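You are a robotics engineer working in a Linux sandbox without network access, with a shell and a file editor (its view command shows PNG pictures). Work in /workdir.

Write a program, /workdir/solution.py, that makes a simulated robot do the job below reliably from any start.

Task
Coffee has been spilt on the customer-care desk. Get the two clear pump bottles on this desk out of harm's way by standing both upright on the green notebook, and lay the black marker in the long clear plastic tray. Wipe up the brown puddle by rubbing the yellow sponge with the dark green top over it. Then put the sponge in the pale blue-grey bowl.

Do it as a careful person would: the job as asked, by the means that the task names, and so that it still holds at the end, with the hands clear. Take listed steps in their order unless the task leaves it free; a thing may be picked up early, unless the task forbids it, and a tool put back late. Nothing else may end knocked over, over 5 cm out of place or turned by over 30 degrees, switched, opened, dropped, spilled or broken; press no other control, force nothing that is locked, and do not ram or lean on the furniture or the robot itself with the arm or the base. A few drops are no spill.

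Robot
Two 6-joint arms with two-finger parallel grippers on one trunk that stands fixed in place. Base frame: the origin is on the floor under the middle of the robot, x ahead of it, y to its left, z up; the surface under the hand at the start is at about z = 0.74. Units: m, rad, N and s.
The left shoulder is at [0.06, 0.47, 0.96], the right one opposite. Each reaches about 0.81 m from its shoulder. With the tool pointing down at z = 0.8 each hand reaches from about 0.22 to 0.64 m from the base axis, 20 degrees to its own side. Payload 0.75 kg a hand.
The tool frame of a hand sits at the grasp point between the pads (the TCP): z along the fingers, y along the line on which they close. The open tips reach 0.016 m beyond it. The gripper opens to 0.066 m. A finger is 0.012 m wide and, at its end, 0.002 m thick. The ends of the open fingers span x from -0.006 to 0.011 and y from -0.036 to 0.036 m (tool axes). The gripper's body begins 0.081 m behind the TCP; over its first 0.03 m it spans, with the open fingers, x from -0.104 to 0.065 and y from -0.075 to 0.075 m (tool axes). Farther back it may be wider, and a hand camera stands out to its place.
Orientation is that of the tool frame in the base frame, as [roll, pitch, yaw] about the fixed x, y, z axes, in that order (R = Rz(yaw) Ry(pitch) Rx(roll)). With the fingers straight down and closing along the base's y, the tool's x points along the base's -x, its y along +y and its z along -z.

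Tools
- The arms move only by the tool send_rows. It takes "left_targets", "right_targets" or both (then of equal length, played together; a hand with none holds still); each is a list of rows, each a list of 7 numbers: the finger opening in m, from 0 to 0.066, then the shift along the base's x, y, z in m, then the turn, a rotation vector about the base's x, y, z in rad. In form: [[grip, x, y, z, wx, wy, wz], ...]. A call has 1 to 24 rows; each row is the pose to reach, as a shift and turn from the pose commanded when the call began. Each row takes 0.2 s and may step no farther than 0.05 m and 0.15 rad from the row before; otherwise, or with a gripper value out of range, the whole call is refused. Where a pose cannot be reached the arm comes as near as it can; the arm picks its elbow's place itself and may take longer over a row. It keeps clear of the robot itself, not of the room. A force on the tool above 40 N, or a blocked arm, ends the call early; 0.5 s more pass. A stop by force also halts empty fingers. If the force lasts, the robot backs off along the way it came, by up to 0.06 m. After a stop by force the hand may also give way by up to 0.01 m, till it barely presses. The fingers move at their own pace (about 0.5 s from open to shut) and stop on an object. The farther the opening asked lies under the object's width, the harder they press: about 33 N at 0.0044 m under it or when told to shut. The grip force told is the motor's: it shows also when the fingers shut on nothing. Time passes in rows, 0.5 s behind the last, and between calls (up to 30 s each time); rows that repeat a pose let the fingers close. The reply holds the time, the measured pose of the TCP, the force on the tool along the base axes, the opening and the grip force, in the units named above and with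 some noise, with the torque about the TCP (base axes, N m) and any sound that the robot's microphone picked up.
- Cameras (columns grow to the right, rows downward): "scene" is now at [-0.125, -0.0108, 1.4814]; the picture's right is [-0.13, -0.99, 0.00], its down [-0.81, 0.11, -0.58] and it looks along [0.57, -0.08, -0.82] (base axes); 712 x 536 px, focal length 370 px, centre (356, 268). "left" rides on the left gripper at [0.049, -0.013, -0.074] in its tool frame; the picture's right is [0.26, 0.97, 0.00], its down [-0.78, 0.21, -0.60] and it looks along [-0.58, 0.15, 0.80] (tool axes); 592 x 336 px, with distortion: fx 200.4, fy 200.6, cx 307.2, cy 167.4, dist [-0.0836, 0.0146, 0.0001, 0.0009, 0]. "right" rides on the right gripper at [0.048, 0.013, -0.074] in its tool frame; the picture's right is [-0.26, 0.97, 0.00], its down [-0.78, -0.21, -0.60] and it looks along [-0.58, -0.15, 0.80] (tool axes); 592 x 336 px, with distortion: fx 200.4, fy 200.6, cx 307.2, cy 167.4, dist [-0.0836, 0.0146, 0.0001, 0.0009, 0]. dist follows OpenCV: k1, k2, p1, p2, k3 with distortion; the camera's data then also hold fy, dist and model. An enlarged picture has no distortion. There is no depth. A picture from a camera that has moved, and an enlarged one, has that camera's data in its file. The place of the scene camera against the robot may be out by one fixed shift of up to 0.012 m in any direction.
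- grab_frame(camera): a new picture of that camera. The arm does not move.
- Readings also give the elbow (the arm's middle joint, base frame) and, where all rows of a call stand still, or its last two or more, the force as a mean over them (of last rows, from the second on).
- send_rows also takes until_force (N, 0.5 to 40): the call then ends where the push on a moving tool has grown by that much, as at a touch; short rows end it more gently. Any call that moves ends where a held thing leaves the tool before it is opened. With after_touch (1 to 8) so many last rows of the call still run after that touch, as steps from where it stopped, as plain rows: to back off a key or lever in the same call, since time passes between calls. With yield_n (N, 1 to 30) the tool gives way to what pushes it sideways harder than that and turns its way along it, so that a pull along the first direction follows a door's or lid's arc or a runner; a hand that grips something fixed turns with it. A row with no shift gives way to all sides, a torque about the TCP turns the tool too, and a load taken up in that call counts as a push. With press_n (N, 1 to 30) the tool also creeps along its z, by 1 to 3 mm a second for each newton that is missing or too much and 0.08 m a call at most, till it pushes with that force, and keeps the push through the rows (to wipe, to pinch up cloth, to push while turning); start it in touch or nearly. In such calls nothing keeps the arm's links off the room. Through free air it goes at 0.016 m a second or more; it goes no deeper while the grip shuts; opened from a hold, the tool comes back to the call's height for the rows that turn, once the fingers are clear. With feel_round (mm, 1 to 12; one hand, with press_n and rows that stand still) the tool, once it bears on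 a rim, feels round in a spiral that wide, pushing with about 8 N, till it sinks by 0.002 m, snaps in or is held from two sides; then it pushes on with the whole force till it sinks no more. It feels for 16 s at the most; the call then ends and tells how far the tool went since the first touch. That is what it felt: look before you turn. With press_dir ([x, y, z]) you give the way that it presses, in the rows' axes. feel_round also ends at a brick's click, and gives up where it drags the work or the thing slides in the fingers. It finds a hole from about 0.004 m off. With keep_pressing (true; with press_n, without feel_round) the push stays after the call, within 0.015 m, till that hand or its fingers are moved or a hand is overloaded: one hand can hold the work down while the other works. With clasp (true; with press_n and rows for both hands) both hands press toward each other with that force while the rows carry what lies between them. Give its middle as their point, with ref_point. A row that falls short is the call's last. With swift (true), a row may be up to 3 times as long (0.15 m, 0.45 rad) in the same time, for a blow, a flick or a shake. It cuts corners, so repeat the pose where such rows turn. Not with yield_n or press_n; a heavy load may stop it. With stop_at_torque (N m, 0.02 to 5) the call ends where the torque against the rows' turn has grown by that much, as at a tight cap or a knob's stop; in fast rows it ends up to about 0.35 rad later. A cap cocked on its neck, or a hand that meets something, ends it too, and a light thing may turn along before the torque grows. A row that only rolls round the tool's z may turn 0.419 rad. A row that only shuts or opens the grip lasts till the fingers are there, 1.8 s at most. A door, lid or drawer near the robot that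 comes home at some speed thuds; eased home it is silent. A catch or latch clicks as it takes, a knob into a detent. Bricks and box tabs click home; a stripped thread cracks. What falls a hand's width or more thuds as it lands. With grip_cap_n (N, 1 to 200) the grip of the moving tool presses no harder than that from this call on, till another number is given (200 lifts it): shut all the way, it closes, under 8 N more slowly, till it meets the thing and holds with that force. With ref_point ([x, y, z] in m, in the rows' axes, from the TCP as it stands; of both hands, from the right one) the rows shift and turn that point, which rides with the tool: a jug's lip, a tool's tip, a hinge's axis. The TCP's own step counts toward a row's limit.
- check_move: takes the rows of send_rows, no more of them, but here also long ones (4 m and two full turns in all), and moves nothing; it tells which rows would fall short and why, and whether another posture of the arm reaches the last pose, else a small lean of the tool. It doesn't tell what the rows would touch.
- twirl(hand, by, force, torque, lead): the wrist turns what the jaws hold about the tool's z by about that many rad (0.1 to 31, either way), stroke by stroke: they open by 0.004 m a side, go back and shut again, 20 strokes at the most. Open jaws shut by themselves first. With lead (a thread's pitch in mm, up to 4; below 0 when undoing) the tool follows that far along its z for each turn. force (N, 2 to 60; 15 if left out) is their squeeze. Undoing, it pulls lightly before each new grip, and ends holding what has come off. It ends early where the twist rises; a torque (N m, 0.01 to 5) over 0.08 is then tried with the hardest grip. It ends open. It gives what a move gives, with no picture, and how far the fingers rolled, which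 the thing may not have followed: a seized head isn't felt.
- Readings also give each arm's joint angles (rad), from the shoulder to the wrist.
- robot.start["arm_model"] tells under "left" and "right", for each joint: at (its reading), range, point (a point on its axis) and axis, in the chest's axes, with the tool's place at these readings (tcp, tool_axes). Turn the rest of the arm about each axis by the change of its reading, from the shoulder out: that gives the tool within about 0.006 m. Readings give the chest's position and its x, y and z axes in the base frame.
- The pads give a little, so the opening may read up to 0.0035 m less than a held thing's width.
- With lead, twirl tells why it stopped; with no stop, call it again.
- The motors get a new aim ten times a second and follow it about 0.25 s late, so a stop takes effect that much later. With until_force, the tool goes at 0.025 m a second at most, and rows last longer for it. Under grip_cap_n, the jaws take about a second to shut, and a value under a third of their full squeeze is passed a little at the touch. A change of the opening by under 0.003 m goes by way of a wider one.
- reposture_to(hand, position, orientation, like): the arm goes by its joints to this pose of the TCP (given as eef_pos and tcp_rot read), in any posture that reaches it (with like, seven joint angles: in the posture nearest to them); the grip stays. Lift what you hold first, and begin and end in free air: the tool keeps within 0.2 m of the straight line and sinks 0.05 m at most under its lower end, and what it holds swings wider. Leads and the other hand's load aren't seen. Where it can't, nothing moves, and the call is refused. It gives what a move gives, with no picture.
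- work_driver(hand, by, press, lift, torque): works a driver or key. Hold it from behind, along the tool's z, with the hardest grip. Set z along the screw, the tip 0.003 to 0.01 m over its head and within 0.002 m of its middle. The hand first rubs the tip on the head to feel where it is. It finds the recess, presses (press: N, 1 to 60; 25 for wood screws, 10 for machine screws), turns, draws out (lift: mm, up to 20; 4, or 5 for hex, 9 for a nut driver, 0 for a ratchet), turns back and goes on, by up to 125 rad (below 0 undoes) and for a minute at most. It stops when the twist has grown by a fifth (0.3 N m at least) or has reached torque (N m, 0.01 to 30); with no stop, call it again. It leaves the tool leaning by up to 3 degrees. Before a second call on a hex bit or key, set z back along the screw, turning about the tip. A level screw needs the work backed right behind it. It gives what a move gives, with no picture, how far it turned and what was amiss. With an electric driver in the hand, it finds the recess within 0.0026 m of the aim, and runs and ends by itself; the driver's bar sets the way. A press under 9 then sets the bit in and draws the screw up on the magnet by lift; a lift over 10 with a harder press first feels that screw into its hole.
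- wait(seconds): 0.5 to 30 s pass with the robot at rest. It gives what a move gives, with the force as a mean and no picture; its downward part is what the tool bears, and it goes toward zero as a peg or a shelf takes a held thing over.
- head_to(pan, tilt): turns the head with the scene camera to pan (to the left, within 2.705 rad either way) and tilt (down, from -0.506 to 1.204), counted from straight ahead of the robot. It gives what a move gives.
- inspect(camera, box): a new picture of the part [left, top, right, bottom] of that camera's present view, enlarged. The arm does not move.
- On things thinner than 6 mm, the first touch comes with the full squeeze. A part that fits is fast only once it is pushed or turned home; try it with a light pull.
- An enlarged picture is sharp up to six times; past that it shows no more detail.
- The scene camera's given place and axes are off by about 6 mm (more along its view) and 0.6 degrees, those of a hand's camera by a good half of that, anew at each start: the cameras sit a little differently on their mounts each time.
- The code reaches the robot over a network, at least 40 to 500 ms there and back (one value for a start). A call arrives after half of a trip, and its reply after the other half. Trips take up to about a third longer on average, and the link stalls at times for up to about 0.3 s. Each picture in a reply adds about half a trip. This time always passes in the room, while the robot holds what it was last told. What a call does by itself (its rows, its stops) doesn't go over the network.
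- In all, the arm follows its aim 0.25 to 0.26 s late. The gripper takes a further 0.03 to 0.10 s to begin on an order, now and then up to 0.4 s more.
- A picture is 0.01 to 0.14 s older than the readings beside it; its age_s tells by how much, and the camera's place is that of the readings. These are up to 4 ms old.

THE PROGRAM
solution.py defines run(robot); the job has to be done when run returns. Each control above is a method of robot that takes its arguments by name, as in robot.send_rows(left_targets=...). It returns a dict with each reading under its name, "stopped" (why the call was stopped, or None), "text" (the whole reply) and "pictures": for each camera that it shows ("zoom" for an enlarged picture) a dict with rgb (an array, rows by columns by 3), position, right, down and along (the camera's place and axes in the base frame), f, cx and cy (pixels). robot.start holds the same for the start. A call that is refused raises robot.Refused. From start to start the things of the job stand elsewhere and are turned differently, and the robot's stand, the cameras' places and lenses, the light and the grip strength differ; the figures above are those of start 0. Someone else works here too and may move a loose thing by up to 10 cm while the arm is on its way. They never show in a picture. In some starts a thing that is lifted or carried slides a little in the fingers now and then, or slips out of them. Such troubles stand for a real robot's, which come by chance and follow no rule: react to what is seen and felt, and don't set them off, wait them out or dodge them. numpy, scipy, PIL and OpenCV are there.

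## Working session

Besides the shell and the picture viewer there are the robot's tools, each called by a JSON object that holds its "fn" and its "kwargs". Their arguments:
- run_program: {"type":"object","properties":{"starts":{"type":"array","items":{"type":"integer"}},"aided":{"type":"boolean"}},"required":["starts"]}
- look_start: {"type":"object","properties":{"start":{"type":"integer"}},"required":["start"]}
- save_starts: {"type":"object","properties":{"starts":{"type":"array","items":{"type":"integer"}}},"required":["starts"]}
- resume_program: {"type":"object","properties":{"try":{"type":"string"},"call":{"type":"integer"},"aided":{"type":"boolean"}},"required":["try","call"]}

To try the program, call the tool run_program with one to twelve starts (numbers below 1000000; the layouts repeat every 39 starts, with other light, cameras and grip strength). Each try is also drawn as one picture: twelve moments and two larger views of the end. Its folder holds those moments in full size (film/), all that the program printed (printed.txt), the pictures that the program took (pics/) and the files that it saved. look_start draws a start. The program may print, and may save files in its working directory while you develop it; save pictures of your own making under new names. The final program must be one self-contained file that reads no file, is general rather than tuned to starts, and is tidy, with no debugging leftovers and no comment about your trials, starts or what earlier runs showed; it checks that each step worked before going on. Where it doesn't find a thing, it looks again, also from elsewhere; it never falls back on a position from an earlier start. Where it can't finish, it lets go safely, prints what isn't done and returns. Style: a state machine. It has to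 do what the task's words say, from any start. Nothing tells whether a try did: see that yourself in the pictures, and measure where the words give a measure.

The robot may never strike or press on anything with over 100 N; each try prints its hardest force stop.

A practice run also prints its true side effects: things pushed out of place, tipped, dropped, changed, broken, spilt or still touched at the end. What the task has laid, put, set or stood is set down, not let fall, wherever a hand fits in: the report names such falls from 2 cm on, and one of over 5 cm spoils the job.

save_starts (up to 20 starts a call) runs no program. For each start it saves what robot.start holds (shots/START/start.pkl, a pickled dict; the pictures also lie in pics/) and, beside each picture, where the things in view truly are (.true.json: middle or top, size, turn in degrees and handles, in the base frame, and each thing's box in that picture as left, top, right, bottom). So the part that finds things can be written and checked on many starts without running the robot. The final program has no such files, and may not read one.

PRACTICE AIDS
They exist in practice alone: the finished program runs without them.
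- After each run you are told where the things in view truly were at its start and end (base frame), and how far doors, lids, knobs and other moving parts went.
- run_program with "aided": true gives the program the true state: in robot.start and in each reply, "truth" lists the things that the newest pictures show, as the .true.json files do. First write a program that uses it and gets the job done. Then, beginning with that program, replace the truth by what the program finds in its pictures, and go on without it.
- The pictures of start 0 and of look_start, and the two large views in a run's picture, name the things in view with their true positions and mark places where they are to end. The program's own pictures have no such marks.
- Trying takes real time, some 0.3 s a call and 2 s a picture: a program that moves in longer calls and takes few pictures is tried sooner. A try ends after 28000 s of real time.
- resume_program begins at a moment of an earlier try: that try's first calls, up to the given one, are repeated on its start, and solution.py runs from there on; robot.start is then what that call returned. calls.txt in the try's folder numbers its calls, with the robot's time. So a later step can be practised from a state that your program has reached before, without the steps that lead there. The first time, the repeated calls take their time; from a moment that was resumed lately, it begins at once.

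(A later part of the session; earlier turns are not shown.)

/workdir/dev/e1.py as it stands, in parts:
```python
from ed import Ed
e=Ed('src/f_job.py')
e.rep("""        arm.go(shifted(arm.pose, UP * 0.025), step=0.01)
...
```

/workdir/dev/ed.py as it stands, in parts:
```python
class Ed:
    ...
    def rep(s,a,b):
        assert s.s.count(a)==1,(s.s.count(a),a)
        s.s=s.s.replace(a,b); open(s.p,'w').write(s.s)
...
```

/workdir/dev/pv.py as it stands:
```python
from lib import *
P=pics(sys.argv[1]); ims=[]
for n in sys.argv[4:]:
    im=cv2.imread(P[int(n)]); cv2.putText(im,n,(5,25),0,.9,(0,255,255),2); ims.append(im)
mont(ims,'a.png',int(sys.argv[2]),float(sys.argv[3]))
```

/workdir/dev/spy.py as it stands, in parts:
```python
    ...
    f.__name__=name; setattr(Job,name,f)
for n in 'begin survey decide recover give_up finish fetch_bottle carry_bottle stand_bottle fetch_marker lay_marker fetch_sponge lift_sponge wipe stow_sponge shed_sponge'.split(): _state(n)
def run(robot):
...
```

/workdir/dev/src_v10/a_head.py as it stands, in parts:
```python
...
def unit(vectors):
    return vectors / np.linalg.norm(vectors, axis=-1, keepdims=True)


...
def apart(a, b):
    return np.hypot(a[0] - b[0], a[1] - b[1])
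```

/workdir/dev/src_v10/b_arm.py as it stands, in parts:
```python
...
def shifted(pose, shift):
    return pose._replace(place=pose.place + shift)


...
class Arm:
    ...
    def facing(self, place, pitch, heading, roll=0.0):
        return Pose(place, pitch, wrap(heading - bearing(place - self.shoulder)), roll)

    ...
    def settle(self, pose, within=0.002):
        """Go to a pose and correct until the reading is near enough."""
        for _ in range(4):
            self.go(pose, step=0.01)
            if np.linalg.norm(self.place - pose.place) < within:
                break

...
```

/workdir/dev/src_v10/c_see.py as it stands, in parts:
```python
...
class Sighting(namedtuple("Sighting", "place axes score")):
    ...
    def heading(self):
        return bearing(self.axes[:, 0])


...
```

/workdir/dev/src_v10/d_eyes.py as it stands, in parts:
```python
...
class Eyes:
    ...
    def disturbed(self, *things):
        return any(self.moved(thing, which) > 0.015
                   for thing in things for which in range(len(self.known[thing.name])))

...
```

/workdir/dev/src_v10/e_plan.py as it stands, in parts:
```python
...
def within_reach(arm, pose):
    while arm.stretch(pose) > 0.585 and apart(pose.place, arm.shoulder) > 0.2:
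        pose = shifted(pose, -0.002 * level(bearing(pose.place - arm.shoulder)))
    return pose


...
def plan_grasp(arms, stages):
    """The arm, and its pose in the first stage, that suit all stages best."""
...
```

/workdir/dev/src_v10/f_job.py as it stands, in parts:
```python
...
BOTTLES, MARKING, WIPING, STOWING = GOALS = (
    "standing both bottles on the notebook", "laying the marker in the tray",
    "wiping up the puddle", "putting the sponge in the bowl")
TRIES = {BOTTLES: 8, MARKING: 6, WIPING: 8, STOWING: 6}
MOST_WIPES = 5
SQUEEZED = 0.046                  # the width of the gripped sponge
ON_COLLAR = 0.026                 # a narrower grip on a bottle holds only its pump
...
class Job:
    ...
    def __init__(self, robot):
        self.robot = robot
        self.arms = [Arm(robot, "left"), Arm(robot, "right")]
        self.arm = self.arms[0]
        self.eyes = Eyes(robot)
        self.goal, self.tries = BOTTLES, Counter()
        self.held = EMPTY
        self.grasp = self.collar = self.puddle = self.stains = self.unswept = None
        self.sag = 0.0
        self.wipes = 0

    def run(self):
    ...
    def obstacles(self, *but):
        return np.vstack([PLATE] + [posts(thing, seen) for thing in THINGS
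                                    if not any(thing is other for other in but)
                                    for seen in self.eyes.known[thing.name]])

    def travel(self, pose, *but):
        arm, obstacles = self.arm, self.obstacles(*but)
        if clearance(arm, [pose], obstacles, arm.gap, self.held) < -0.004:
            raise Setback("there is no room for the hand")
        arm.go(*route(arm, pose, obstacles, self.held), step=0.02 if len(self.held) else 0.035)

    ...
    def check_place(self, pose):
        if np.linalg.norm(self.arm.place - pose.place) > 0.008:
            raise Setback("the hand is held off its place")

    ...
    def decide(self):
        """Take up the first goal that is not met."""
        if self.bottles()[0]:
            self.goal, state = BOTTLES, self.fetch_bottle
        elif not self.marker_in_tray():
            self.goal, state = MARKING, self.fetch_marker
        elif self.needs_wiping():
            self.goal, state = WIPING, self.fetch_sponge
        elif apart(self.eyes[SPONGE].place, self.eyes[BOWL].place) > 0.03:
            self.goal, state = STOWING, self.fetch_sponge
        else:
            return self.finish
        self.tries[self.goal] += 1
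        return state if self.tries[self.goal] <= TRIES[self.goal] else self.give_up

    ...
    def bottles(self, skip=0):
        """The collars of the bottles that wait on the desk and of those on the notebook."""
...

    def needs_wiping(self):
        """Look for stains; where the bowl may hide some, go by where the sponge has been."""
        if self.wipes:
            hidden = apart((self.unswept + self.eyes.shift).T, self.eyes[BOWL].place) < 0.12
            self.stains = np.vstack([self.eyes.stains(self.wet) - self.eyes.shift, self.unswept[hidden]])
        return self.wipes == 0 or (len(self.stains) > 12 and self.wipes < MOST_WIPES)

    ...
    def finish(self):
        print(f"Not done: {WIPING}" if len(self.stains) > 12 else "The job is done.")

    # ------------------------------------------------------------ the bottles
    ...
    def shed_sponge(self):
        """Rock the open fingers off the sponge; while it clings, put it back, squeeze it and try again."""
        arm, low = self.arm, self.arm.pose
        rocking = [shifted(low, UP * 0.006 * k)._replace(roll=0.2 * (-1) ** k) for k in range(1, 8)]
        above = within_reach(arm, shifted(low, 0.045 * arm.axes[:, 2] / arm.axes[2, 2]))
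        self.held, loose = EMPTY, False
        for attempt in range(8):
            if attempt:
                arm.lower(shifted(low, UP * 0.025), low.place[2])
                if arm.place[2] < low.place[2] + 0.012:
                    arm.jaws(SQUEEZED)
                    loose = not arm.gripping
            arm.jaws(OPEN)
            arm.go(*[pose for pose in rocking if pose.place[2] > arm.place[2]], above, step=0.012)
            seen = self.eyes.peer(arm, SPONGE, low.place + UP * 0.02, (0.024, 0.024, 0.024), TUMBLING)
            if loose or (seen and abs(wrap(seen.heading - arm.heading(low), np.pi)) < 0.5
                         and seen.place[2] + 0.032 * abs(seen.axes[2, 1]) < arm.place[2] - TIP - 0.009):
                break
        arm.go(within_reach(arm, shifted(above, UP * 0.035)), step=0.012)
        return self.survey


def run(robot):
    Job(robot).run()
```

```bash
cd /workdir/dev; cat ed.py; cat build.sh; python - <<'E'
from ed import Ed
e=Ed('src/f_job.py')
e.rep('''MOST_WIPES = 5
''','''MOST_WIPES, MOST_RETURNS = 5, 3
''')
e.rep('''        self.grasp = self.collar = self.puddle = self.stains = self.unswept = None
        self.sag = 0.0
        self.wipes = 0
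''','''        self.grasp = self.collar = self.puddle = self.stains = self.unswept = self.bowl_home = None
        self.sag = 0.0
        self.wipes = self.returns = 0
''')
e.rep('''        """Take up the first goal that is not met."""
        if self.bottles()[0]:
            self.goal, state = BOTTLES, self.fetch_bottle
''','''        """Take up the first goal that is not met."""
        if self.bowl_home is None:
            self.bowl_home = self.eyes[BOWL].place - self.eyes.shift
        if self.bottles()[0]:
            self.goal, state = BOTTLES, self.fetch_bottle
        elif self.bowl_astray() and self.returns < MOST_RETURNS:
            return self.return_bowl
''')
e.rep('''    def needs_wiping(self):
''','''    def bowl_astray(self):
        return apart(self.eyes[BOWL].place, self.bowl_home + self.eyes.shift) > 0.04

    def needs_wiping(self):
''')
e.rep('''        print(f"Not done: {WIPING}" if len(self.stains) > 12 else "The job is done.")
''','''        undone = [WIPING] * (len(self.stains) > 12) + ["keeping the bowl in its place"] * int(self.bowl_astray())
        print(f"Not done: {'; '.join(undone)}" if undone else "The job is done.")
''')
e.rep('''        arm.go(within_reach(arm, shifted(above, UP * 0.035)), step=0.012)
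        return self.survey
''','''        arm.go(within_reach(arm, shifted(above, UP * 0.035)), step=0.012)
        return self.survey

    # ------------------------------------------------------------ the bowl

    def return_bowl(self):
        """Draw the bowl back to where it stood at first, with the shut fingers inside its rim."""
        self.returns += 1
        bowl, home = (at(place, DESK + BOWL.height)
                      for place in (self.eyes[BOWL].place, self.bowl_home + self.eyes.shift))
        way = unit(home - bowl)
        pull = Stage([bowl + 0.04 * way, home + 0.065 * way], ANY_WAY, self.obstacles(BOWL, SPONGE), 0.0)
        _, arm, start = plan_grasp(self.arms, [pull])
        self.arm, arm.grip = arm, 0.0
        self.travel(shifted(start, UP * 0.05))
        if not self.eyes.disturbed(BOWL):
            end = arm.facing(pull.places[1], start.pitch, arm.heading(start))
            arm.settle(start, 0.004)
            self.check_place(start)
            arm.go(end, shifted(end, -0.02 * way), shifted(end, UP * 0.05 - 0.02 * way), step=0.006)
        return self.survey
''')
E
sed -i "s/stow_sponge shed_sponge'.split(): _state/stow_sponge shed_sponge return_bowl'.split(): _state/" spy.py; git diff --no-index --stat src_v10 src; sh build.sh; tail -3 ../solution.py | cut -c1-100
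```

```text
class Ed:
    def __init__(s,p): s.p='/workdir/dev/'+p; s.s=open(s.p).read()
    def rep(s,a,b):
        assert s.s.count(a)==1,(s.s.count(a),a)
        s.s=s.s.replace(a,b); open(s.p,'w').write(s.s)
    def between(s,a,b,new):
        assert s.s.count(a)==1,(s.s.count(a),a)
        i=s.s.index(a); j=s.s.index(b,i+len(a)) if b else len(s.s)
        s.s=s.s[:i]+new+s.s[j:]; open(s.p,'w').write(s.s)
cd /workdir/dev; cat src/*.py spy.py > ../solution.py; python -m py_compile ../solution.py; rm -rf ../__pycache__
    SPY=Spy(robot)
    try: Job(SPY).run()
    finally: pickle.dump(LOG,open('log.pkl','wb')); pickle.dump(MOV,open('mov.pkl','wb')); say('WALLbash: git: command not found
```

{"fn": "resume_program", "kwargs": {"try": "057_start1054", "call": 96, "aided": true}}

```text
start 1054: the program ran to its end; ended at 411 s after 102 calls; force stops 0; side effects: none; picture: runs/059_start1054/film.png
truly, at the start (base frame, m): front sanitizer bottle middle [0.581, 0.067, 0.835], turned 168.0 degrees; notebook middle [0.374, 0.173, 0.746], turned 132.0 degrees; back sanitizer bottle middle [0.634, -0.092, 0.831], turned 42.0 degrees; marker middle [0.53, -0.233, 0.749], turned -180.0 degrees; acrylic pen tray top [0.452, -0.33, 0.743], turned 180.0 degrees; sponge middle [0.37, -0.01, 0.756]; plastic bowl middle [0.384, -0.177, 0.768], turned 39.0 degrees; acrylic pen tray middle [0.452, -0.33, 0.764], turned 180.0 degrees; back sanitizer bottle pump middle [0.637, -0.089, 0.942], slid to -0.0 (shut 0.0, open 0.013); marker cap middle [0.529, -0.281, 0.75], turned -180.0 degrees; mug middle [0.64, 0.73, 0.787], turned 20.0 degrees; front sanitizer bottle pump middle [0.585, 0.069, 0.95], slid to -0.0 (shut 0.0, open 0.013); control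 key middle [0.641, -0.334, 0.754], slid to 0.0 (shut 0.0, open 0.003); caps key middle [0.666, -0.306, 0.756], slid to 0.0 (shut 0.0, open 0.003); shift key middle [0.659, -0.324, 0.755], slid to 0.0 (shut 0.0, open 0.003); tab key middle [0.675, -0.289, 0.757], slid to 0.0 (shut 0.0, open 0.003)
truly, at the end (base frame, m): front sanitizer bottle middle [0.407, 0.212, 0.848], turned 169.0 degrees; notebook middle [0.374, 0.173, 0.746], turned 132.0 degrees; back sanitizer bottle middle [0.328, 0.161, 0.844], turned 77.0 degrees; marker middle [0.464, -0.337, 0.753], turned 92.0 degrees; acrylic pen tray top [0.452, -0.335, 0.743], turned -179.0 degrees; sponge middle [0.375, -0.189, 0.76]; plastic bowl middle [0.375, -0.189, 0.768], turned 33.0 degrees; front sanitizer bottle pump middle [0.41, 0.214, 0.963], slid to -0.0 (shut 0.0, open 0.013); back sanitizer bottle pump middle [0.328, 0.165, 0.955], slid to -0.0 (shut 0.0, open 0.013); marker cap middle [0.416, -0.338, 0.754], turned 92.0 degrees; acrylic pen tray middle [0.452, -0.335, 0.764], turned -179.0 degrees
truly, parts that move: back sanitizer bottle pump slides from 0 (shut) to 13 (open) mm: -0 at the start, -0 to -0 on the way, -0 at the end; front sanitizer bottle pump slides from 0 (shut) to 13 (open) mm: -0 at the start, -0 to -0 on the way, -0 at the end; control key slides from 0 (shut) to 3 (open) mm: 0 at the start, 0 to 0 on the way, 0 at the end; caps key slides from 0 (shut) to 3 (open) mm: 0 at the start, 0 to 0 on the way, 0 at the end; shift key slides from 0 (shut) to 3 (open) mm: 0 at the start, 0 to 0 on the way, 0 at the end; tab key slides from 0 (shut) to 3 (open) mm: 0 at the start, 0 to 0 on the way, 0 at the end; tick key slides from 0 (shut) to 3 (open) mm: 0 at the start, 0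 to 0 on the way, 0 at the end; escape key slides from 0 (shut) to 3 (open) mm: 0 at the start, 0 to 0 on the way, 0 at the end
The job is done.
```

```bash
cd /workdir; cut -c1-190 runs/059_start1054/out.txt | sed -n 1,62p | grep -v " find [nmts]"; tail -1 runs/059_start1054/out.txt
```

```text
0 STATE begin t=167 cpu 1
3   go l [0.33 0.52 1.08] p90 s0 n2 err [-0.2  0.   0.9] F [0.2, -1.0, 1.4] gap 0.0657 0.0
6   go r [ 0.33 -0.52  1.08] p90 s0 n2 err [-0.3 -0.2  0.4] F [1.0, -1.0, -0.1] gap 0.0661 0.0
6 STATE survey t=173 cpu 1
10  find bottle True 0.87 0.54 [0.3352 0.1588 0.91  ] h19 tilt0.0 [ 7. -2. -8.]
10  find bowl True 0.75 [ 0.3833 -0.1874  0.796 ] h-20 tilt0.0 [ -1. -10.  28.]
10  puddle 009:zoom (1087, array([ 0.4879, -0.0426,  0.74  ]))
10  puddle 010:zoom None
10 STATE decide t=175 cpu 21
10 STATE fetch_marker t=175 cpu 21
11 MOVED plastic bowl [0.384, -0.177, 0.768] [0.449, -0.183, 0.768] 0
11   go r [ 0.5308 -0.2731  0.85  ] p90 s67 n3 err [ 0.7 -0.3 -1.9] F [12.3, 5.1, -0.3] gap 0.0399 0.0
12  moved bowl 0.06594540353620063 0.72 [ 0.449  -0.1933  0.796 ] h-20 tilt0.0 [ -0. -10.  28.]
12 STATE survey t=201 cpu 21
13   go r [ 0.33 -0.52  1.08] p90 s0 n3 err [ 0.9 -0.2 -0.3] F [3.6, 0.3, 1.7] gap 0.0661 0.0
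15  find bottle True 0.87 0.54 [0.3352 0.1588 0.91  ] h19 tilt0.0 [ 7. -2. -8.]
15  find bowl True 0.72 [ 0.449  -0.1933  0.796 ] h-20 tilt0.0 [ -0. -10.  28.]
15 STATE decide t=207 cpu 27
15 STATE return_bowl t=207 cpu 27
16   go r [ 0.4091 -0.1897  0.846 ] p90 s6 n3 err [ 0.1  0.1 -0.1] F [7.7, 5.2, 0.7] gap 0.0 26.1
17  moved bowl 0.0 0.42 [ 0.449  -0.1933  0.796 ] h-20 tilt0.0 [ -0. -10.  28.]
18   go r [ 0.4091 -0.1897  0.796 ] p90 s6 n1 err [0.6 0.7 1.1] F [1.0, 1.7, -1.1] gap 0.0 25.8
19 MOVED plastic bowl [0.449, -0.183, 0.768] [0.384, -0.187, 0.768] 0
20   go r [ 0.3385 -0.1833  0.846 ] p90 s-3 n3 err [ 0.1 -0.3  0.2] F [-2.7, -0.9, -3.6] gap 0.0 25.6
20 STATE survey t=229 cpu 28
21   go r [ 0.33 -0.52  1.08] p90 s0 n3 err [-1.7  1.2 -0.3] F [-5.9, 2.4, -7.1] gap 0.0661 0.1
23  find bottle True 0.86 0.54 [0.3352 0.1588 0.91  ] h19 tilt0.0 [ 7. -2. -8.]
23  find bowl True 0.74 [ 0.3833 -0.197   0.796 ] h-21 tilt0.0 [ -1. -10.  28.]
23 STATE decide t=233 cpu 32
23 STATE fetch_marker t=233 cpu 32
24   go r [ 0.5308 -0.2731  0.85  ] p90 s67 n3 err [-0.5  1.3 -0.9] F [2.9, 3.1, -0.7] gap 0.0399 0.0
25  moved bowl 0.0 0.77 [ 0.3833 -0.197   0.796 ] h-21 tilt0.0 [ -1. -10.  28.]
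26  moved tray 0.0 0.87 [ 0.4512 -0.3443  0.788 ] h179 tilt0.0 [ -1. -14.  24.]
27  see 027:right marker 0.92 [ 0.5335 -0.2405  0.7464] h-93 tilt1.5 [ 4. -8. -3.]
28   go r [ 0.5335 -0.2405  0.815 ] p90 s61 n1 err [-0.6 -0.4 -1.2] F [-7.9, -3.6, -2.9] gap 0.0399 0.1
29  see 029:right marker 0.83 [ 0.5308 -0.2444  0.7524] h-93 tilt0.8 [  1. -11.   3.]
30   go r [ 0.5308 -0.2444  0.79  ] p90 s62 n1 err [-0.4 -0.5 -0.8] F [-7.4, -3.1, -2.7] gap 0.0399 0.1
31  see 031:right marker 0.85 [ 0.5306 -0.2433  0.7526] h-93 tilt1.6 [  1. -10.   4.]
31  shift [-0.0002  0.0098  0.    ]
32   go r [ 0.5306 -0.2433  0.7676] p90 s62 n1 err [ 1.3 -0.6  0.8] F [9.0, 3.4, -1.3] gap 0.0399 0.2
33   go r [ 0.5306 -0.2433  0.7626] p90 s62 n1 err [ 0.1 -0.5 -0.9] F [13.0, 6.2, -2.1] gap 0.0399 0.1
34   go r [ 0.5306 -0.2433  0.7576] p90 s62 n1 err [-0.  -0.6  0.6] F [-9.9, -5.9, -1.4] gap 0.0399 0.1
35   go r [ 0.5306 -0.2433  0.7526] p90 s62 n1 err [1.4 0.  3.7] F [-0.9, -1.0, 0.1] gap 0.0399 0.0
36   go r [ 0.532  -0.2433  0.7563] p90 s61 n1 err [0.  0.  0.3] F [-8.4, -3.3, -2.8] gap 0.0399 0.0
36  lower True [ 0.532  -0.2433  0.7566]
37  jaws 0.0 gap 0.0156 33.0
37 STATE lay_marker t=261 cpu 33
38   go r [ 0.532  -0.2431  0.7771] p90 s62 n1 err [1.4 0.8 1.8] F [2.3, 1.4, -2.2] gap 0.0156 32.8
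39  moved tray 0.0 0.90 [ 0.451  -0.3345  0.788 ] h179 tilt0.0 [-1. -4. 24.]
41   go r [ 0.451  -0.3345  0.825 ] p90 s-20 n3 err [ 0.4 -0.8 -0.1] F [-1.3, -0.3, -2.1] gap 0.0156 32.9
102 WALL 18:01:47 cpu 47 begin/send 2:4s survey/insp 10:13s fetch_marker/send 10:45s fetch_marker/insp 3:4s survey/send 4:18s return_bowl/send 4:25s fetch_marker/grab 3:4s lay_marker/send 14:36s fetch_sponge/send 7:46s fetch_sponge/grab 4:6s lift_sponge/send 3:16s wipe/send 10:91s stow_sponge/insp 3:7s stow_sponge/send 8:82s shed_sponge/send 5:56s decide/insp 1:4s
```

```bash
cd /workdir; cat runs/057_start1050/calls.txt | awk '{printf "%s:%s%s ", $1, $2, ($4=="send_rows"?"":"/"substr($4,1,4))}'; echo; grep -i -n "stop" runs/057_start1050/calls.txt runs/057_start1050/printed.txt
```

```text
1:0.1/grab 2:0.9/repo 3:4.3 4:4.4/grab 5:5.2/repo 6:10.6 7:12.4 8:13.8/head 9:13.9/grab 10:14.1/insp 11:14.2/insp 12:41.6 13:41.7/insp 14:42.2/insp 15:44.6 16:46.7 17:46.8/grab 18:50.0 19:50.1/grab 20:52.2 21:52.3/grab 22:54.0 23:54.1/grab 24:54.3/insp 25:56.2 26:58.5 27:58.6/grab 28:58.8/insp 29:59.4/insp 30:63.4 31:63.5/grab 32:66.0 33:66.1/grab 34:68.7 35:68.7/grab 36:71.2 37:71.3/grab 38:74.1 39:74.2/grab 40:76.7 41:76.8/grab 42:77.0/insp 43:79.0 44:80.8 45:82.6 46:84.2 47:85.8 48:86.9 49:89.7 50:93.4 51:93.5/insp 52:93.6/insp 53:103.4 54:103.5/insp 55:104.2/insp 56:106.7 57:108.8 58:108.9/grab 59:111.8 60:111.8/grab 61:114.0 62:114.1/grab 63:116.0 64:116.0/grab 65:117.9 66:120.0 67:120.1/grab 68:120.3/insp 69:120.8/insp 70:124.1 71:124.2/grab 72:126.7 73:126.8/grab 74:129.3 75:129.3/grab 76:131.9 77:131.9/grab 78:134.7 79:134.8/grab 80:137.6 81:137.6/grab 82:140.3 83:140.4/grab 84:142.9 85:143.0/grab 86:145.7 87:145.7/grab 88:148.4 89:148.5/grab 90:151.2 91:151.3/grab 92:153.9 93:154.0/grab 94:154.2/insp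 95:156.5 96:158.0 97:159.6 98:161.2 99:162.8 100:164.0 101:166.9 102:170.3 103:170.4/insp 104:170.5/insp 105:180.7 106:181.5 107:181.6/insp 108:181.8/insp 109:182.7/grab 110:185.5 111:187.1 112:188.7 113:188.8/grab 114:190.9 115:190.9/grab 116:191.2/insp 117:194.6 118:195.6 119:197.7 120:200.2 121:201.2 122:203.3 123:204.9 124:206.1 125:208.1 126:208.9/repo 127:208.9/insp 128:215.6 129:217.0 130:217.1/insp 131:219.9 132:221.5 133:223.1 134:224.7 135:227.1 136:229.0 137:230.6 138:231.6 139:233.2 140:234.2 141:236.7 142:242.2 143:242.9 144:243.0/insp 145:243.1/insp 146:253.5 147:256.1 148:256.1/insp 149:256.4/insp 150:257.8/grab 151:260.5 152:260.6/grab 153:262.8 154:262.9/grab 155:263.2/insp 156:266.5 157:268.1 158:269.7 159:270.9 160:272.8 161:272.9/insp 162:279.9 163:284.1 164:284.2/insp 165:287.1 166:289.5 167:291.1 168:292.7 169:294.4 170:296.0 171:297.6 172:298.8 173:300.4 174:301.3 175:303.9 176:308.7 177:308.8/insp 178:308.9/insp 179:319.1 180:319.2/insp 181:319.5/grab 182:322.1 183:322.1/grab 184:324.1 185:324.1/grab 186:327.5 187:330.4 188:330.5/grab 189:336.1 190:338.4 191:340.4 192:341.4 193:345.5 194:347.7 195:349.4 196:351.0 197:352.8 198:354.4 199:359.8 200:365.2 201:368.4 202:370.4 203:370.4/insp 204:376.1 205:376.1/insp 206:376.4/insp 207:381.1 208:382.7 209:384.4 210:386.2 211:387.9 212:389.5 213:390.7 214:396.1 215:401.5 216:406.1 217:406.1/grab 218:408.3 219:413.1 220:413.2/insp 221:413.3/insp 222:416.4/insp 
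```

```bash
cd /workdir/dev; python pv.py 057_start1050 3 0.7 103 107 115 127 130 144 148 154 161 164 177
```

```text
(no output)
```

View /workdir/dev/a.png

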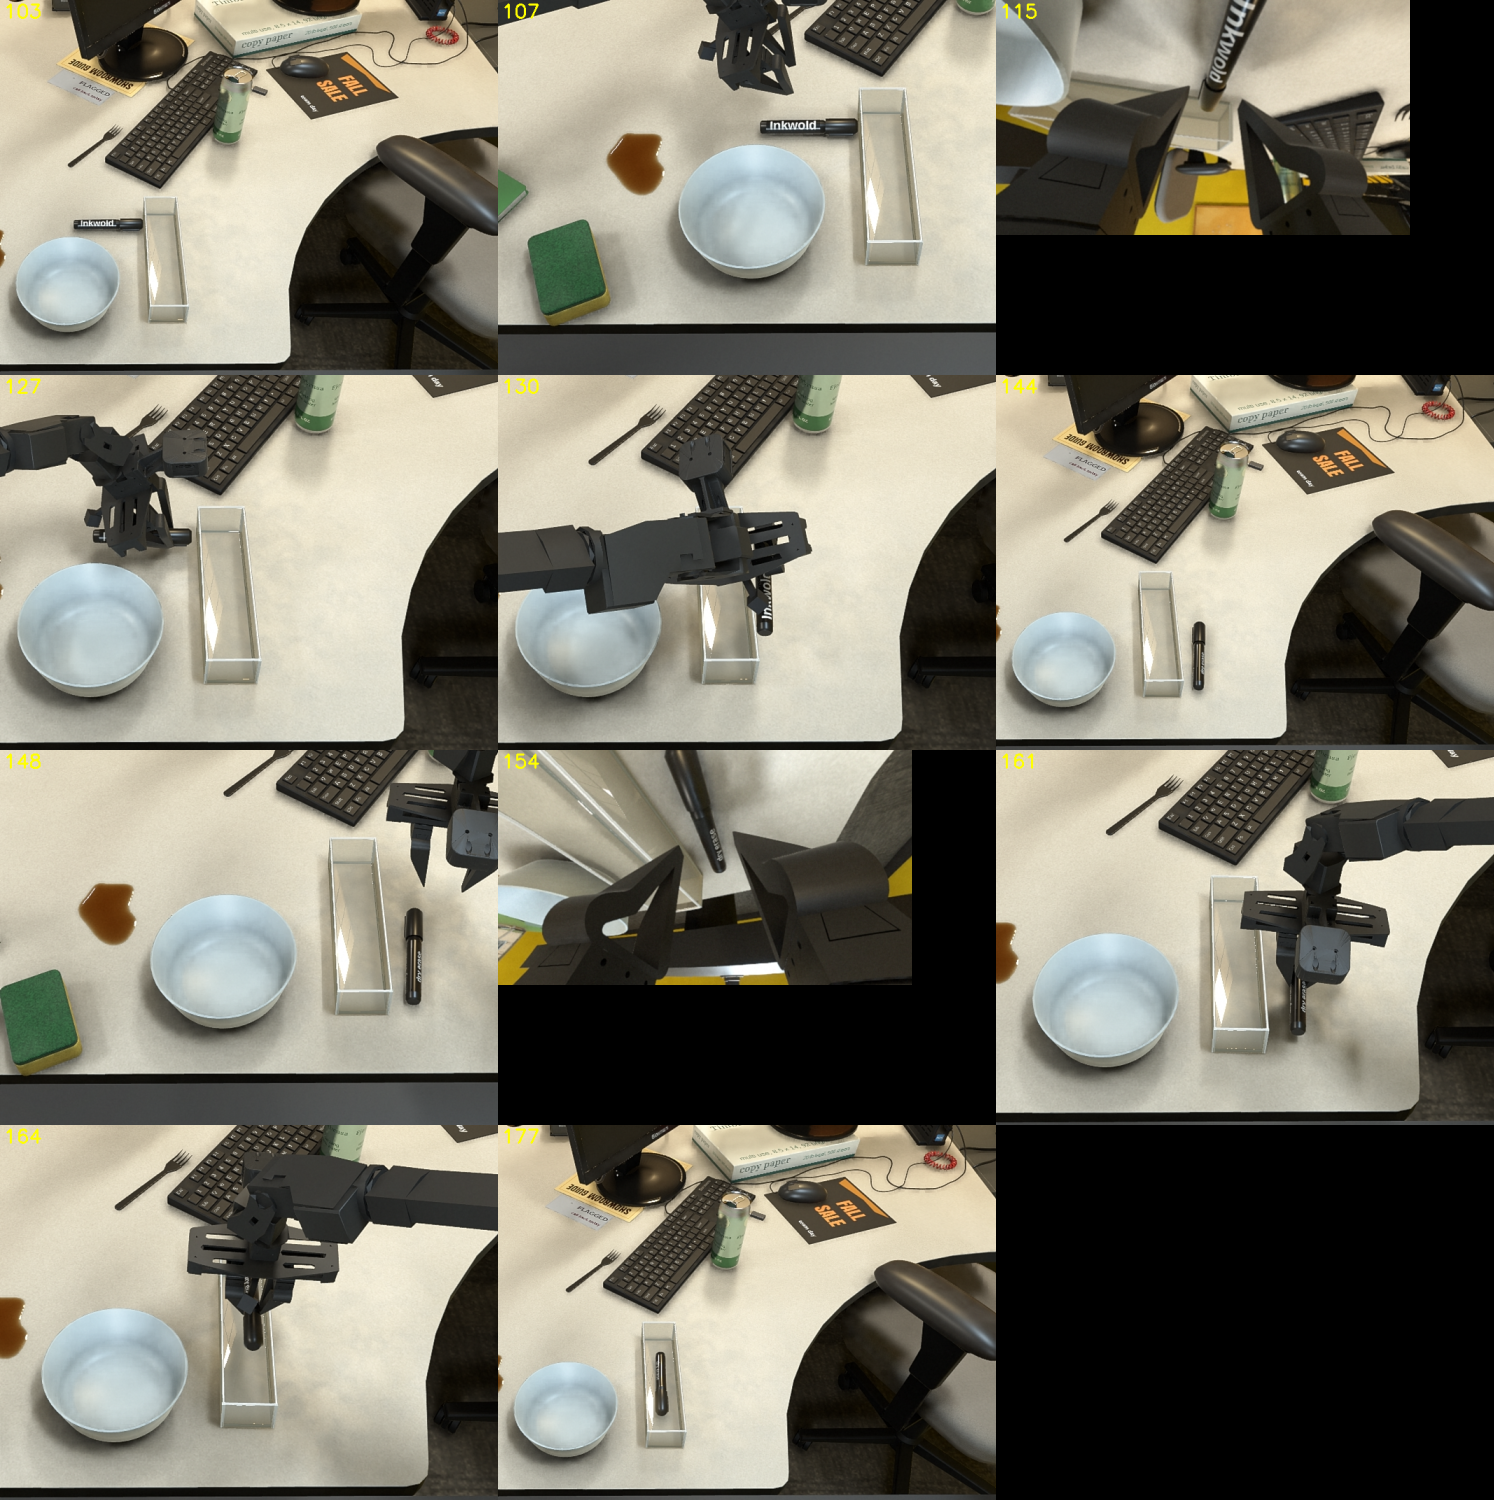

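{"fn": "run_program", "kwargs": {"starts": [1050], "aided": true}}

```text
start 1050: the program ran to its end; ended at 416 s after 214 calls; force stops 0; side effects: none; picture: runs/060_start1050/film.png
truly, at the start (base frame, m): front sanitizer bottle middle [0.547, 0.309, 0.835], turned 172.0 degrees; notebook middle [0.341, 0.455, 0.746], turned -122.0 degrees; back sanitizer bottle middle [0.644, 0.239, 0.831], turned 161.0 degrees; marker middle [0.48, 0.017, 0.749], turned -180.0 degrees; acrylic pen tray top [0.402, -0.08, 0.743], turned 180.0 degrees; sponge middle [0.281, 0.262, 0.756]; plastic bowl middle [0.34, 0.07, 0.768], turned 59.0 degrees; front sanitizer bottle pump middle [0.55, 0.311, 0.95], slid to -0.0 (shut 0.0, open 0.013); acrylic pen tray middle [0.402, -0.08, 0.764], turned 180.0 degrees; marker cap middle [0.479, -0.031, 0.75], turned -180.0 degrees; back sanitizer bottle pump middle [0.64, 0.24, 0.942], slid to -0.0 (shut 0.0, open 0.013); control key middle [0.591, -0.084, 0.754], slid to 0.0 (shut 0.0, open 0.003); extension card middle [0.56, 0.51, 0.74], turned -94.0 degrees; shift key middle [0.61, -0.074, 0.755], slid to 0.0 (shut 0.0, open 0.003); caps key middle [0.616, -0.056, 0.756], slid to 0.0 (shut 0.0, open 0.003); function key middle [0.611, -0.098, 0.754], slid to 0.0 (shut 0.0, open 0.003)
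truly, at the end (base frame, m): front sanitizer bottle middle [0.393, 0.452, 0.848], turned -173.0 degrees; notebook middle [0.341, 0.455, 0.746], turned -122.0 degrees; back sanitizer bottle middle [0.294, 0.47, 0.844], turned -177.0 degrees; marker middle [0.419, -0.083, 0.753], turned -91.0 degrees; acrylic pen tray top [0.403, -0.082, 0.743], turned 178.0 degrees; sponge middle [0.34, 0.07, 0.76]; plastic bowl middle [0.34, 0.07, 0.768], turned 59.0 degrees; back sanitizer bottle pump middle [0.29, 0.47, 0.955], slid to -0.0 (shut 0.0, open 0.013); front sanitizer bottle pump middle [0.396, 0.455, 0.963], slid to -0.0 (shut 0.0, open 0.013); chair left armrest middle [0.545, -0.604, 0.752], slid to 0.065 (shut 0.0, open 0.07); extension card middle [0.56, 0.51, 0.74], turned -94.0 degrees; ticket card middle [0.57, 0.67, 0.74], turned -87.0 degrees
truly, parts that move: front sanitizer bottle pump slides from 0 (shut) to 13 (open) mm: -0 at the start, -0 to -0 on the way, -0 at the end; back sanitizer bottle pump slides from 0 (shut) to 13 (open) mm: -0 at the start, -0 to -0 on the way, -0 at the end; control key slides from 0 (shut) to 3 (open) mm: 0 at the start, 0 to 0 on the way, 0 at the end; shift key slides from 0 (shut) to 3 (open) mm: 0 at the start, 0 to 0 on the way, 0 at the end; caps key slides from 0 (shut) to 3 (open) mm: 0 at the start, 0 to 0 on the way, 0 at the end; function key slides from 0 (shut) to 3 (open) mm: 0 at the start, 0 to 0 on the way, 0 at the end; tab key slides from 0 (shut) to 3 (open) mm: 0 at the start, 0 to 0 on the way, 0 at the end; tick key slides from 0 (shut) to 3 (open) mm: 0 at the start, 0 to 0 on the way, 0 at the end
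The job is done.
```

```bash
cd /workdir; awk '/STATE fetch_marker/{p=1} /STATE fetch_sponge/{p=0} p' runs/060_start1050/out.txt | cut -c1-150 | grep -v " find " | head -60; tail -1 runs/060_start1050/out.txt | cut -c1-100
```

```text
104 STATE fetch_marker t=166 cpu 39
106   go l [0.4866 0.0365 0.85  ] p60 s-44 n3 err [-0.3 -0.5  3.1] F [-15.1, 11.3, -3.3] gap 0.04 0.1
107  moved bowl 0.0 0.83 [0.3498 0.0758 0.796 ] h12 tilt0.0 [10.  6. 28.]
108  moved tray 0.0 0.82 [ 0.4145 -0.0738  0.788 ] h0 tilt0.0 [13.  6. 24.]
109  see 109:left marker 0.74 [ 0.4788 -0.0014  0.7444] h-88 tilt0.0 [ -1. -18.  -5.]
110   go l [ 0.4788 -0.0014  0.815 ] p60 s-39 n1 err [-0.3 -0.4 -2.6] F [7.7, -6.8, -1.0] gap 0.04 0.1
111  see 111:left marker 0.59 [0.48   0.0058 0.746 ] h-88 tilt0.2 [  0. -11.  -3.]
112   go l [0.48   0.0058 0.79  ] p60 s-40 n1 err [ 2.7 -0.4  1.9] F [10.0, -8.2, -1.3] gap 0.04 0.0
113  see 113:left marker 0.69 [ 0.4852 -0.0159  0.737 ] h93 tilt1.7 [  5. -33. -12.]
114  moved marker 0.0 0.29 [0.4867 0.0165 0.749 ] h-90 tilt0.0 [ 7. -1.  0.]
114  shift [ 0.0174 -0.0281  0.    ]
115   go l [ 0.4852 -0.0159  0.752 ] p60 s-39 n1 err [ 4.8  0.1 11. ] F [-14.9, 13.4, 3.0] gap 0.04 0.3
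116   go l [ 0.4852 -0.0159  0.747 ] p60 s-39 n1 err [ 6.1 -0.5 15.7] F [-13.9, 15.8, 9.2] gap 0.0408 2.2
117   go l [ 0.4913 -0.0164  0.7627] p59 s-39 n1 err [0.4 0.7 0.5] F [-3.4, 1.7, -2.5] gap 0.04 0.0
117  lower True [ 0.4917 -0.0157  0.7632]
118 MOVED marker [0.481, 0.017, 0.749] [0.49, 0.018, 0.751] 89
118  jaws 0.0 gap 0.0206 29.2
118 STATE lay_marker t=193 cpu 42
119   go l [ 0.4915 -0.0155  0.7834] p59 s-39 n1 err [ 1.1  0.2 -0.8] F [-3.8, 2.8, -1.9] gap 0.0206 29.7
120  moved tray 0.0 0.83 [ 0.413  -0.1061  0.788 ] h0 tilt0.0 [ 11. -26.  24.]
122   go l [ 0.413  -0.1061  0.825 ] p59 s59 n3 err [-1.6 -0.8 -1.1] F [1.0, -1.8, -2.8] gap 0.0205 29.2
123  moved tray 0.0 0.34 [ 0.413  -0.1061  0.788 ] h0 tilt0.0 [ 11. -26.  24.]
124   go l [ 0.413  -0.1061  0.8182] p59 s59 n1 err [-1.8 -0.1 -0.2] F [-1.3, 5.0, -2.1] gap 0.0205 29.3
125   go l [ 0.413  -0.1061  0.7962] p59 s59 n1 err [ 0.1 -3.2  5.3] F [5.4, -12.0, -1.4] gap 0.0205 28.7
126   go l [ 0.413  -0.1061  0.7912] p59 s59 n1 err [ 0.8 -4.4 10.1] F [1.9, -7.8, 1.7] gap 0.0205 29.1
127   go l [ 0.4138 -0.1105  0.8013] p58 s58 n1 err [ 0.4 -1.7  2.8] F [-7.4, 16.0, -1.6] gap 0.0205 28.7
127  lower True [ 0.4142 -0.1122  0.8041]
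128  jaws 0.026000000000000002 gap 0.0255 0.0
129   go l [ 0.4141 -0.113   0.8055] p58 s58 n1 err [ 0.6 -1.3  3.1] F [-7.9, 16.7, -0.8] gap 0.0255 0.1
130  jaws 0.026000000000000002 gap 0.0255 0.0
131   go l [ 0.3785 -0.0843  0.8607] p59 s58 n1 err [ 1.4 -0.   2.3] F [3.3, -7.7, -1.0] gap 0.0255 0.1
131 STATE survey t=218 cpu 44
133   go l [0.33 0.52 1.08] p90 s0 n3 err [ 0.6 -0.3  1. ] F [1.7, 2.3, 1.8] gap 0.0655 0.1
135 STATE decide t=224 cpu 64
135 STATE fetch_marker t=224 cpu 64
137   go r [ 0.3936 -0.1778  0.85  ] p90 s130 n3 err [ 1.6 -0.8  1.2] F [3.3, 2.8, -1.8] gap 0.04 0.0
138  moved bowl 0.0 0.83 [0.3483 0.0434 0.796 ] h12 tilt0.0 [  8. -27.  28.]
139  moved tray 0.0 0.88 [ 0.413  -0.1061  0.788 ] h0 tilt0.0 [ 10. -28.  24.]
140  see 140:right marker 0.84 [ 0.3694 -0.1547  0.743 ] h-8 tilt1.1 [11. -6. -6.]
141   go r [ 0.3694 -0.1547  0.815 ] p90 s127 n1 err [-0.   0.3  0.2] F [1.7, 0.5, -0.9] gap 0.04 0.0
142  see 142:right marker 0.81 [ 0.3695 -0.1517  0.7451] h-7 tilt0.6 [12. -3. -4.]
143   go r [ 0.3695 -0.1517  0.79  ] p90 s127 n1 err [-0.6 -0.4  0.7] F [-6.9, -6.4, -2.9] gap 0.04 0.0
144  see 144:right marker 0.80 [ 0.3684 -0.1497  0.7454] h-7 tilt0.9 [10. -1. -4.]
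145  moved marker 0.0 0.36 [ 0.3739 -0.1747  0.749 ] h-9 tilt0.0 [ 16. -26.   0.]
145  shift [ 0.0118 -0.0031  0.    ]
146   go r [ 0.3684 -0.1497  0.7604] p90 s127 n1 err [-0.1 -0.9 -0.6] F [-2.0, -1.7, -1.8] gap 0.04 0.2
147   go r [ 0.3684 -0.1497  0.7554] p90 s127 n1 err [ 0.6 -0.2  0.6] F [1.9, 1.5, -1.0] gap 0.04 0.0
148   go r [ 0.3684 -0.1497  0.7504] p90 s127 n1 err [1.3 0.8 5.3] F [-3.1, -1.0, 5.0] gap 0.0407 2.1
149   go r [ 0.3697 -0.1489  0.7557] p90 s126 n1 err [-0.2 -0.3  0.3] F [-6.2, -6.2, -1.9] gap 0.04 0.0
149  lower True [ 0.3695 -0.1492  0.756 ]
150  jaws 0.0 gap 0.0156 28.7
150 STATE lay_marker t=270 cpu 67
151   go r [ 0.3702 -0.1494  0.7762] p90 s126 n1 err [-0.7 -0.3 -1.2] F [-3.2, -1.5, -1.9] gap 0.0155 29.1
152  moved tray 0.0 0.77 [ 0.4075 -0.0812  0.788 ] h0 tilt0.0 [ 5. -3. 24.]
154   go r [ 0.4075 -0.0812  0.825 ] p90 s-48 n3 err [-1.8  1.   0.1] F [-7.1, -6.6, -2.7] gap 0.0155 29.2
155  moved tray 0.0 0.66 [ 0.4075 -0.0812  0.788 ] h0 tilt0.0 [ 5. -3. 24.]
156   go r [ 0.4075 -0.0812  0.811 ] p90 s-48 n1 err [-0.9  0.5 -1.1] F [-3.4, -5.0, -2.4] gap 0.0155 28.5
157   go r [ 0.4075 -0.0812  0.789 ] p90 s-48 n1 err [-0.1  2.1 -0.1] F [-3.1, -2.6, -3.2] gap 0.0155 29.2
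158   go r [ 0.4075 -0.0812  0.784 ] p90 s-48 n1 err [0.5 0.7 0.8] F [-7.5, -8.7, -1.3] gap 0.0155 28.7
159   go r [ 0.4075 -0.0812  0.779 ] p90 s-48 n1 err [-0.  -0.4  0.2] F [-7.3, -8.0, -2.1] gap 0.0155 29.1
214 WALL 18:20:57 cpu 80 begin/send 3:12s survey/insp 12:14s fetch_bottle/send 15:74s fetch_bottle/i
```

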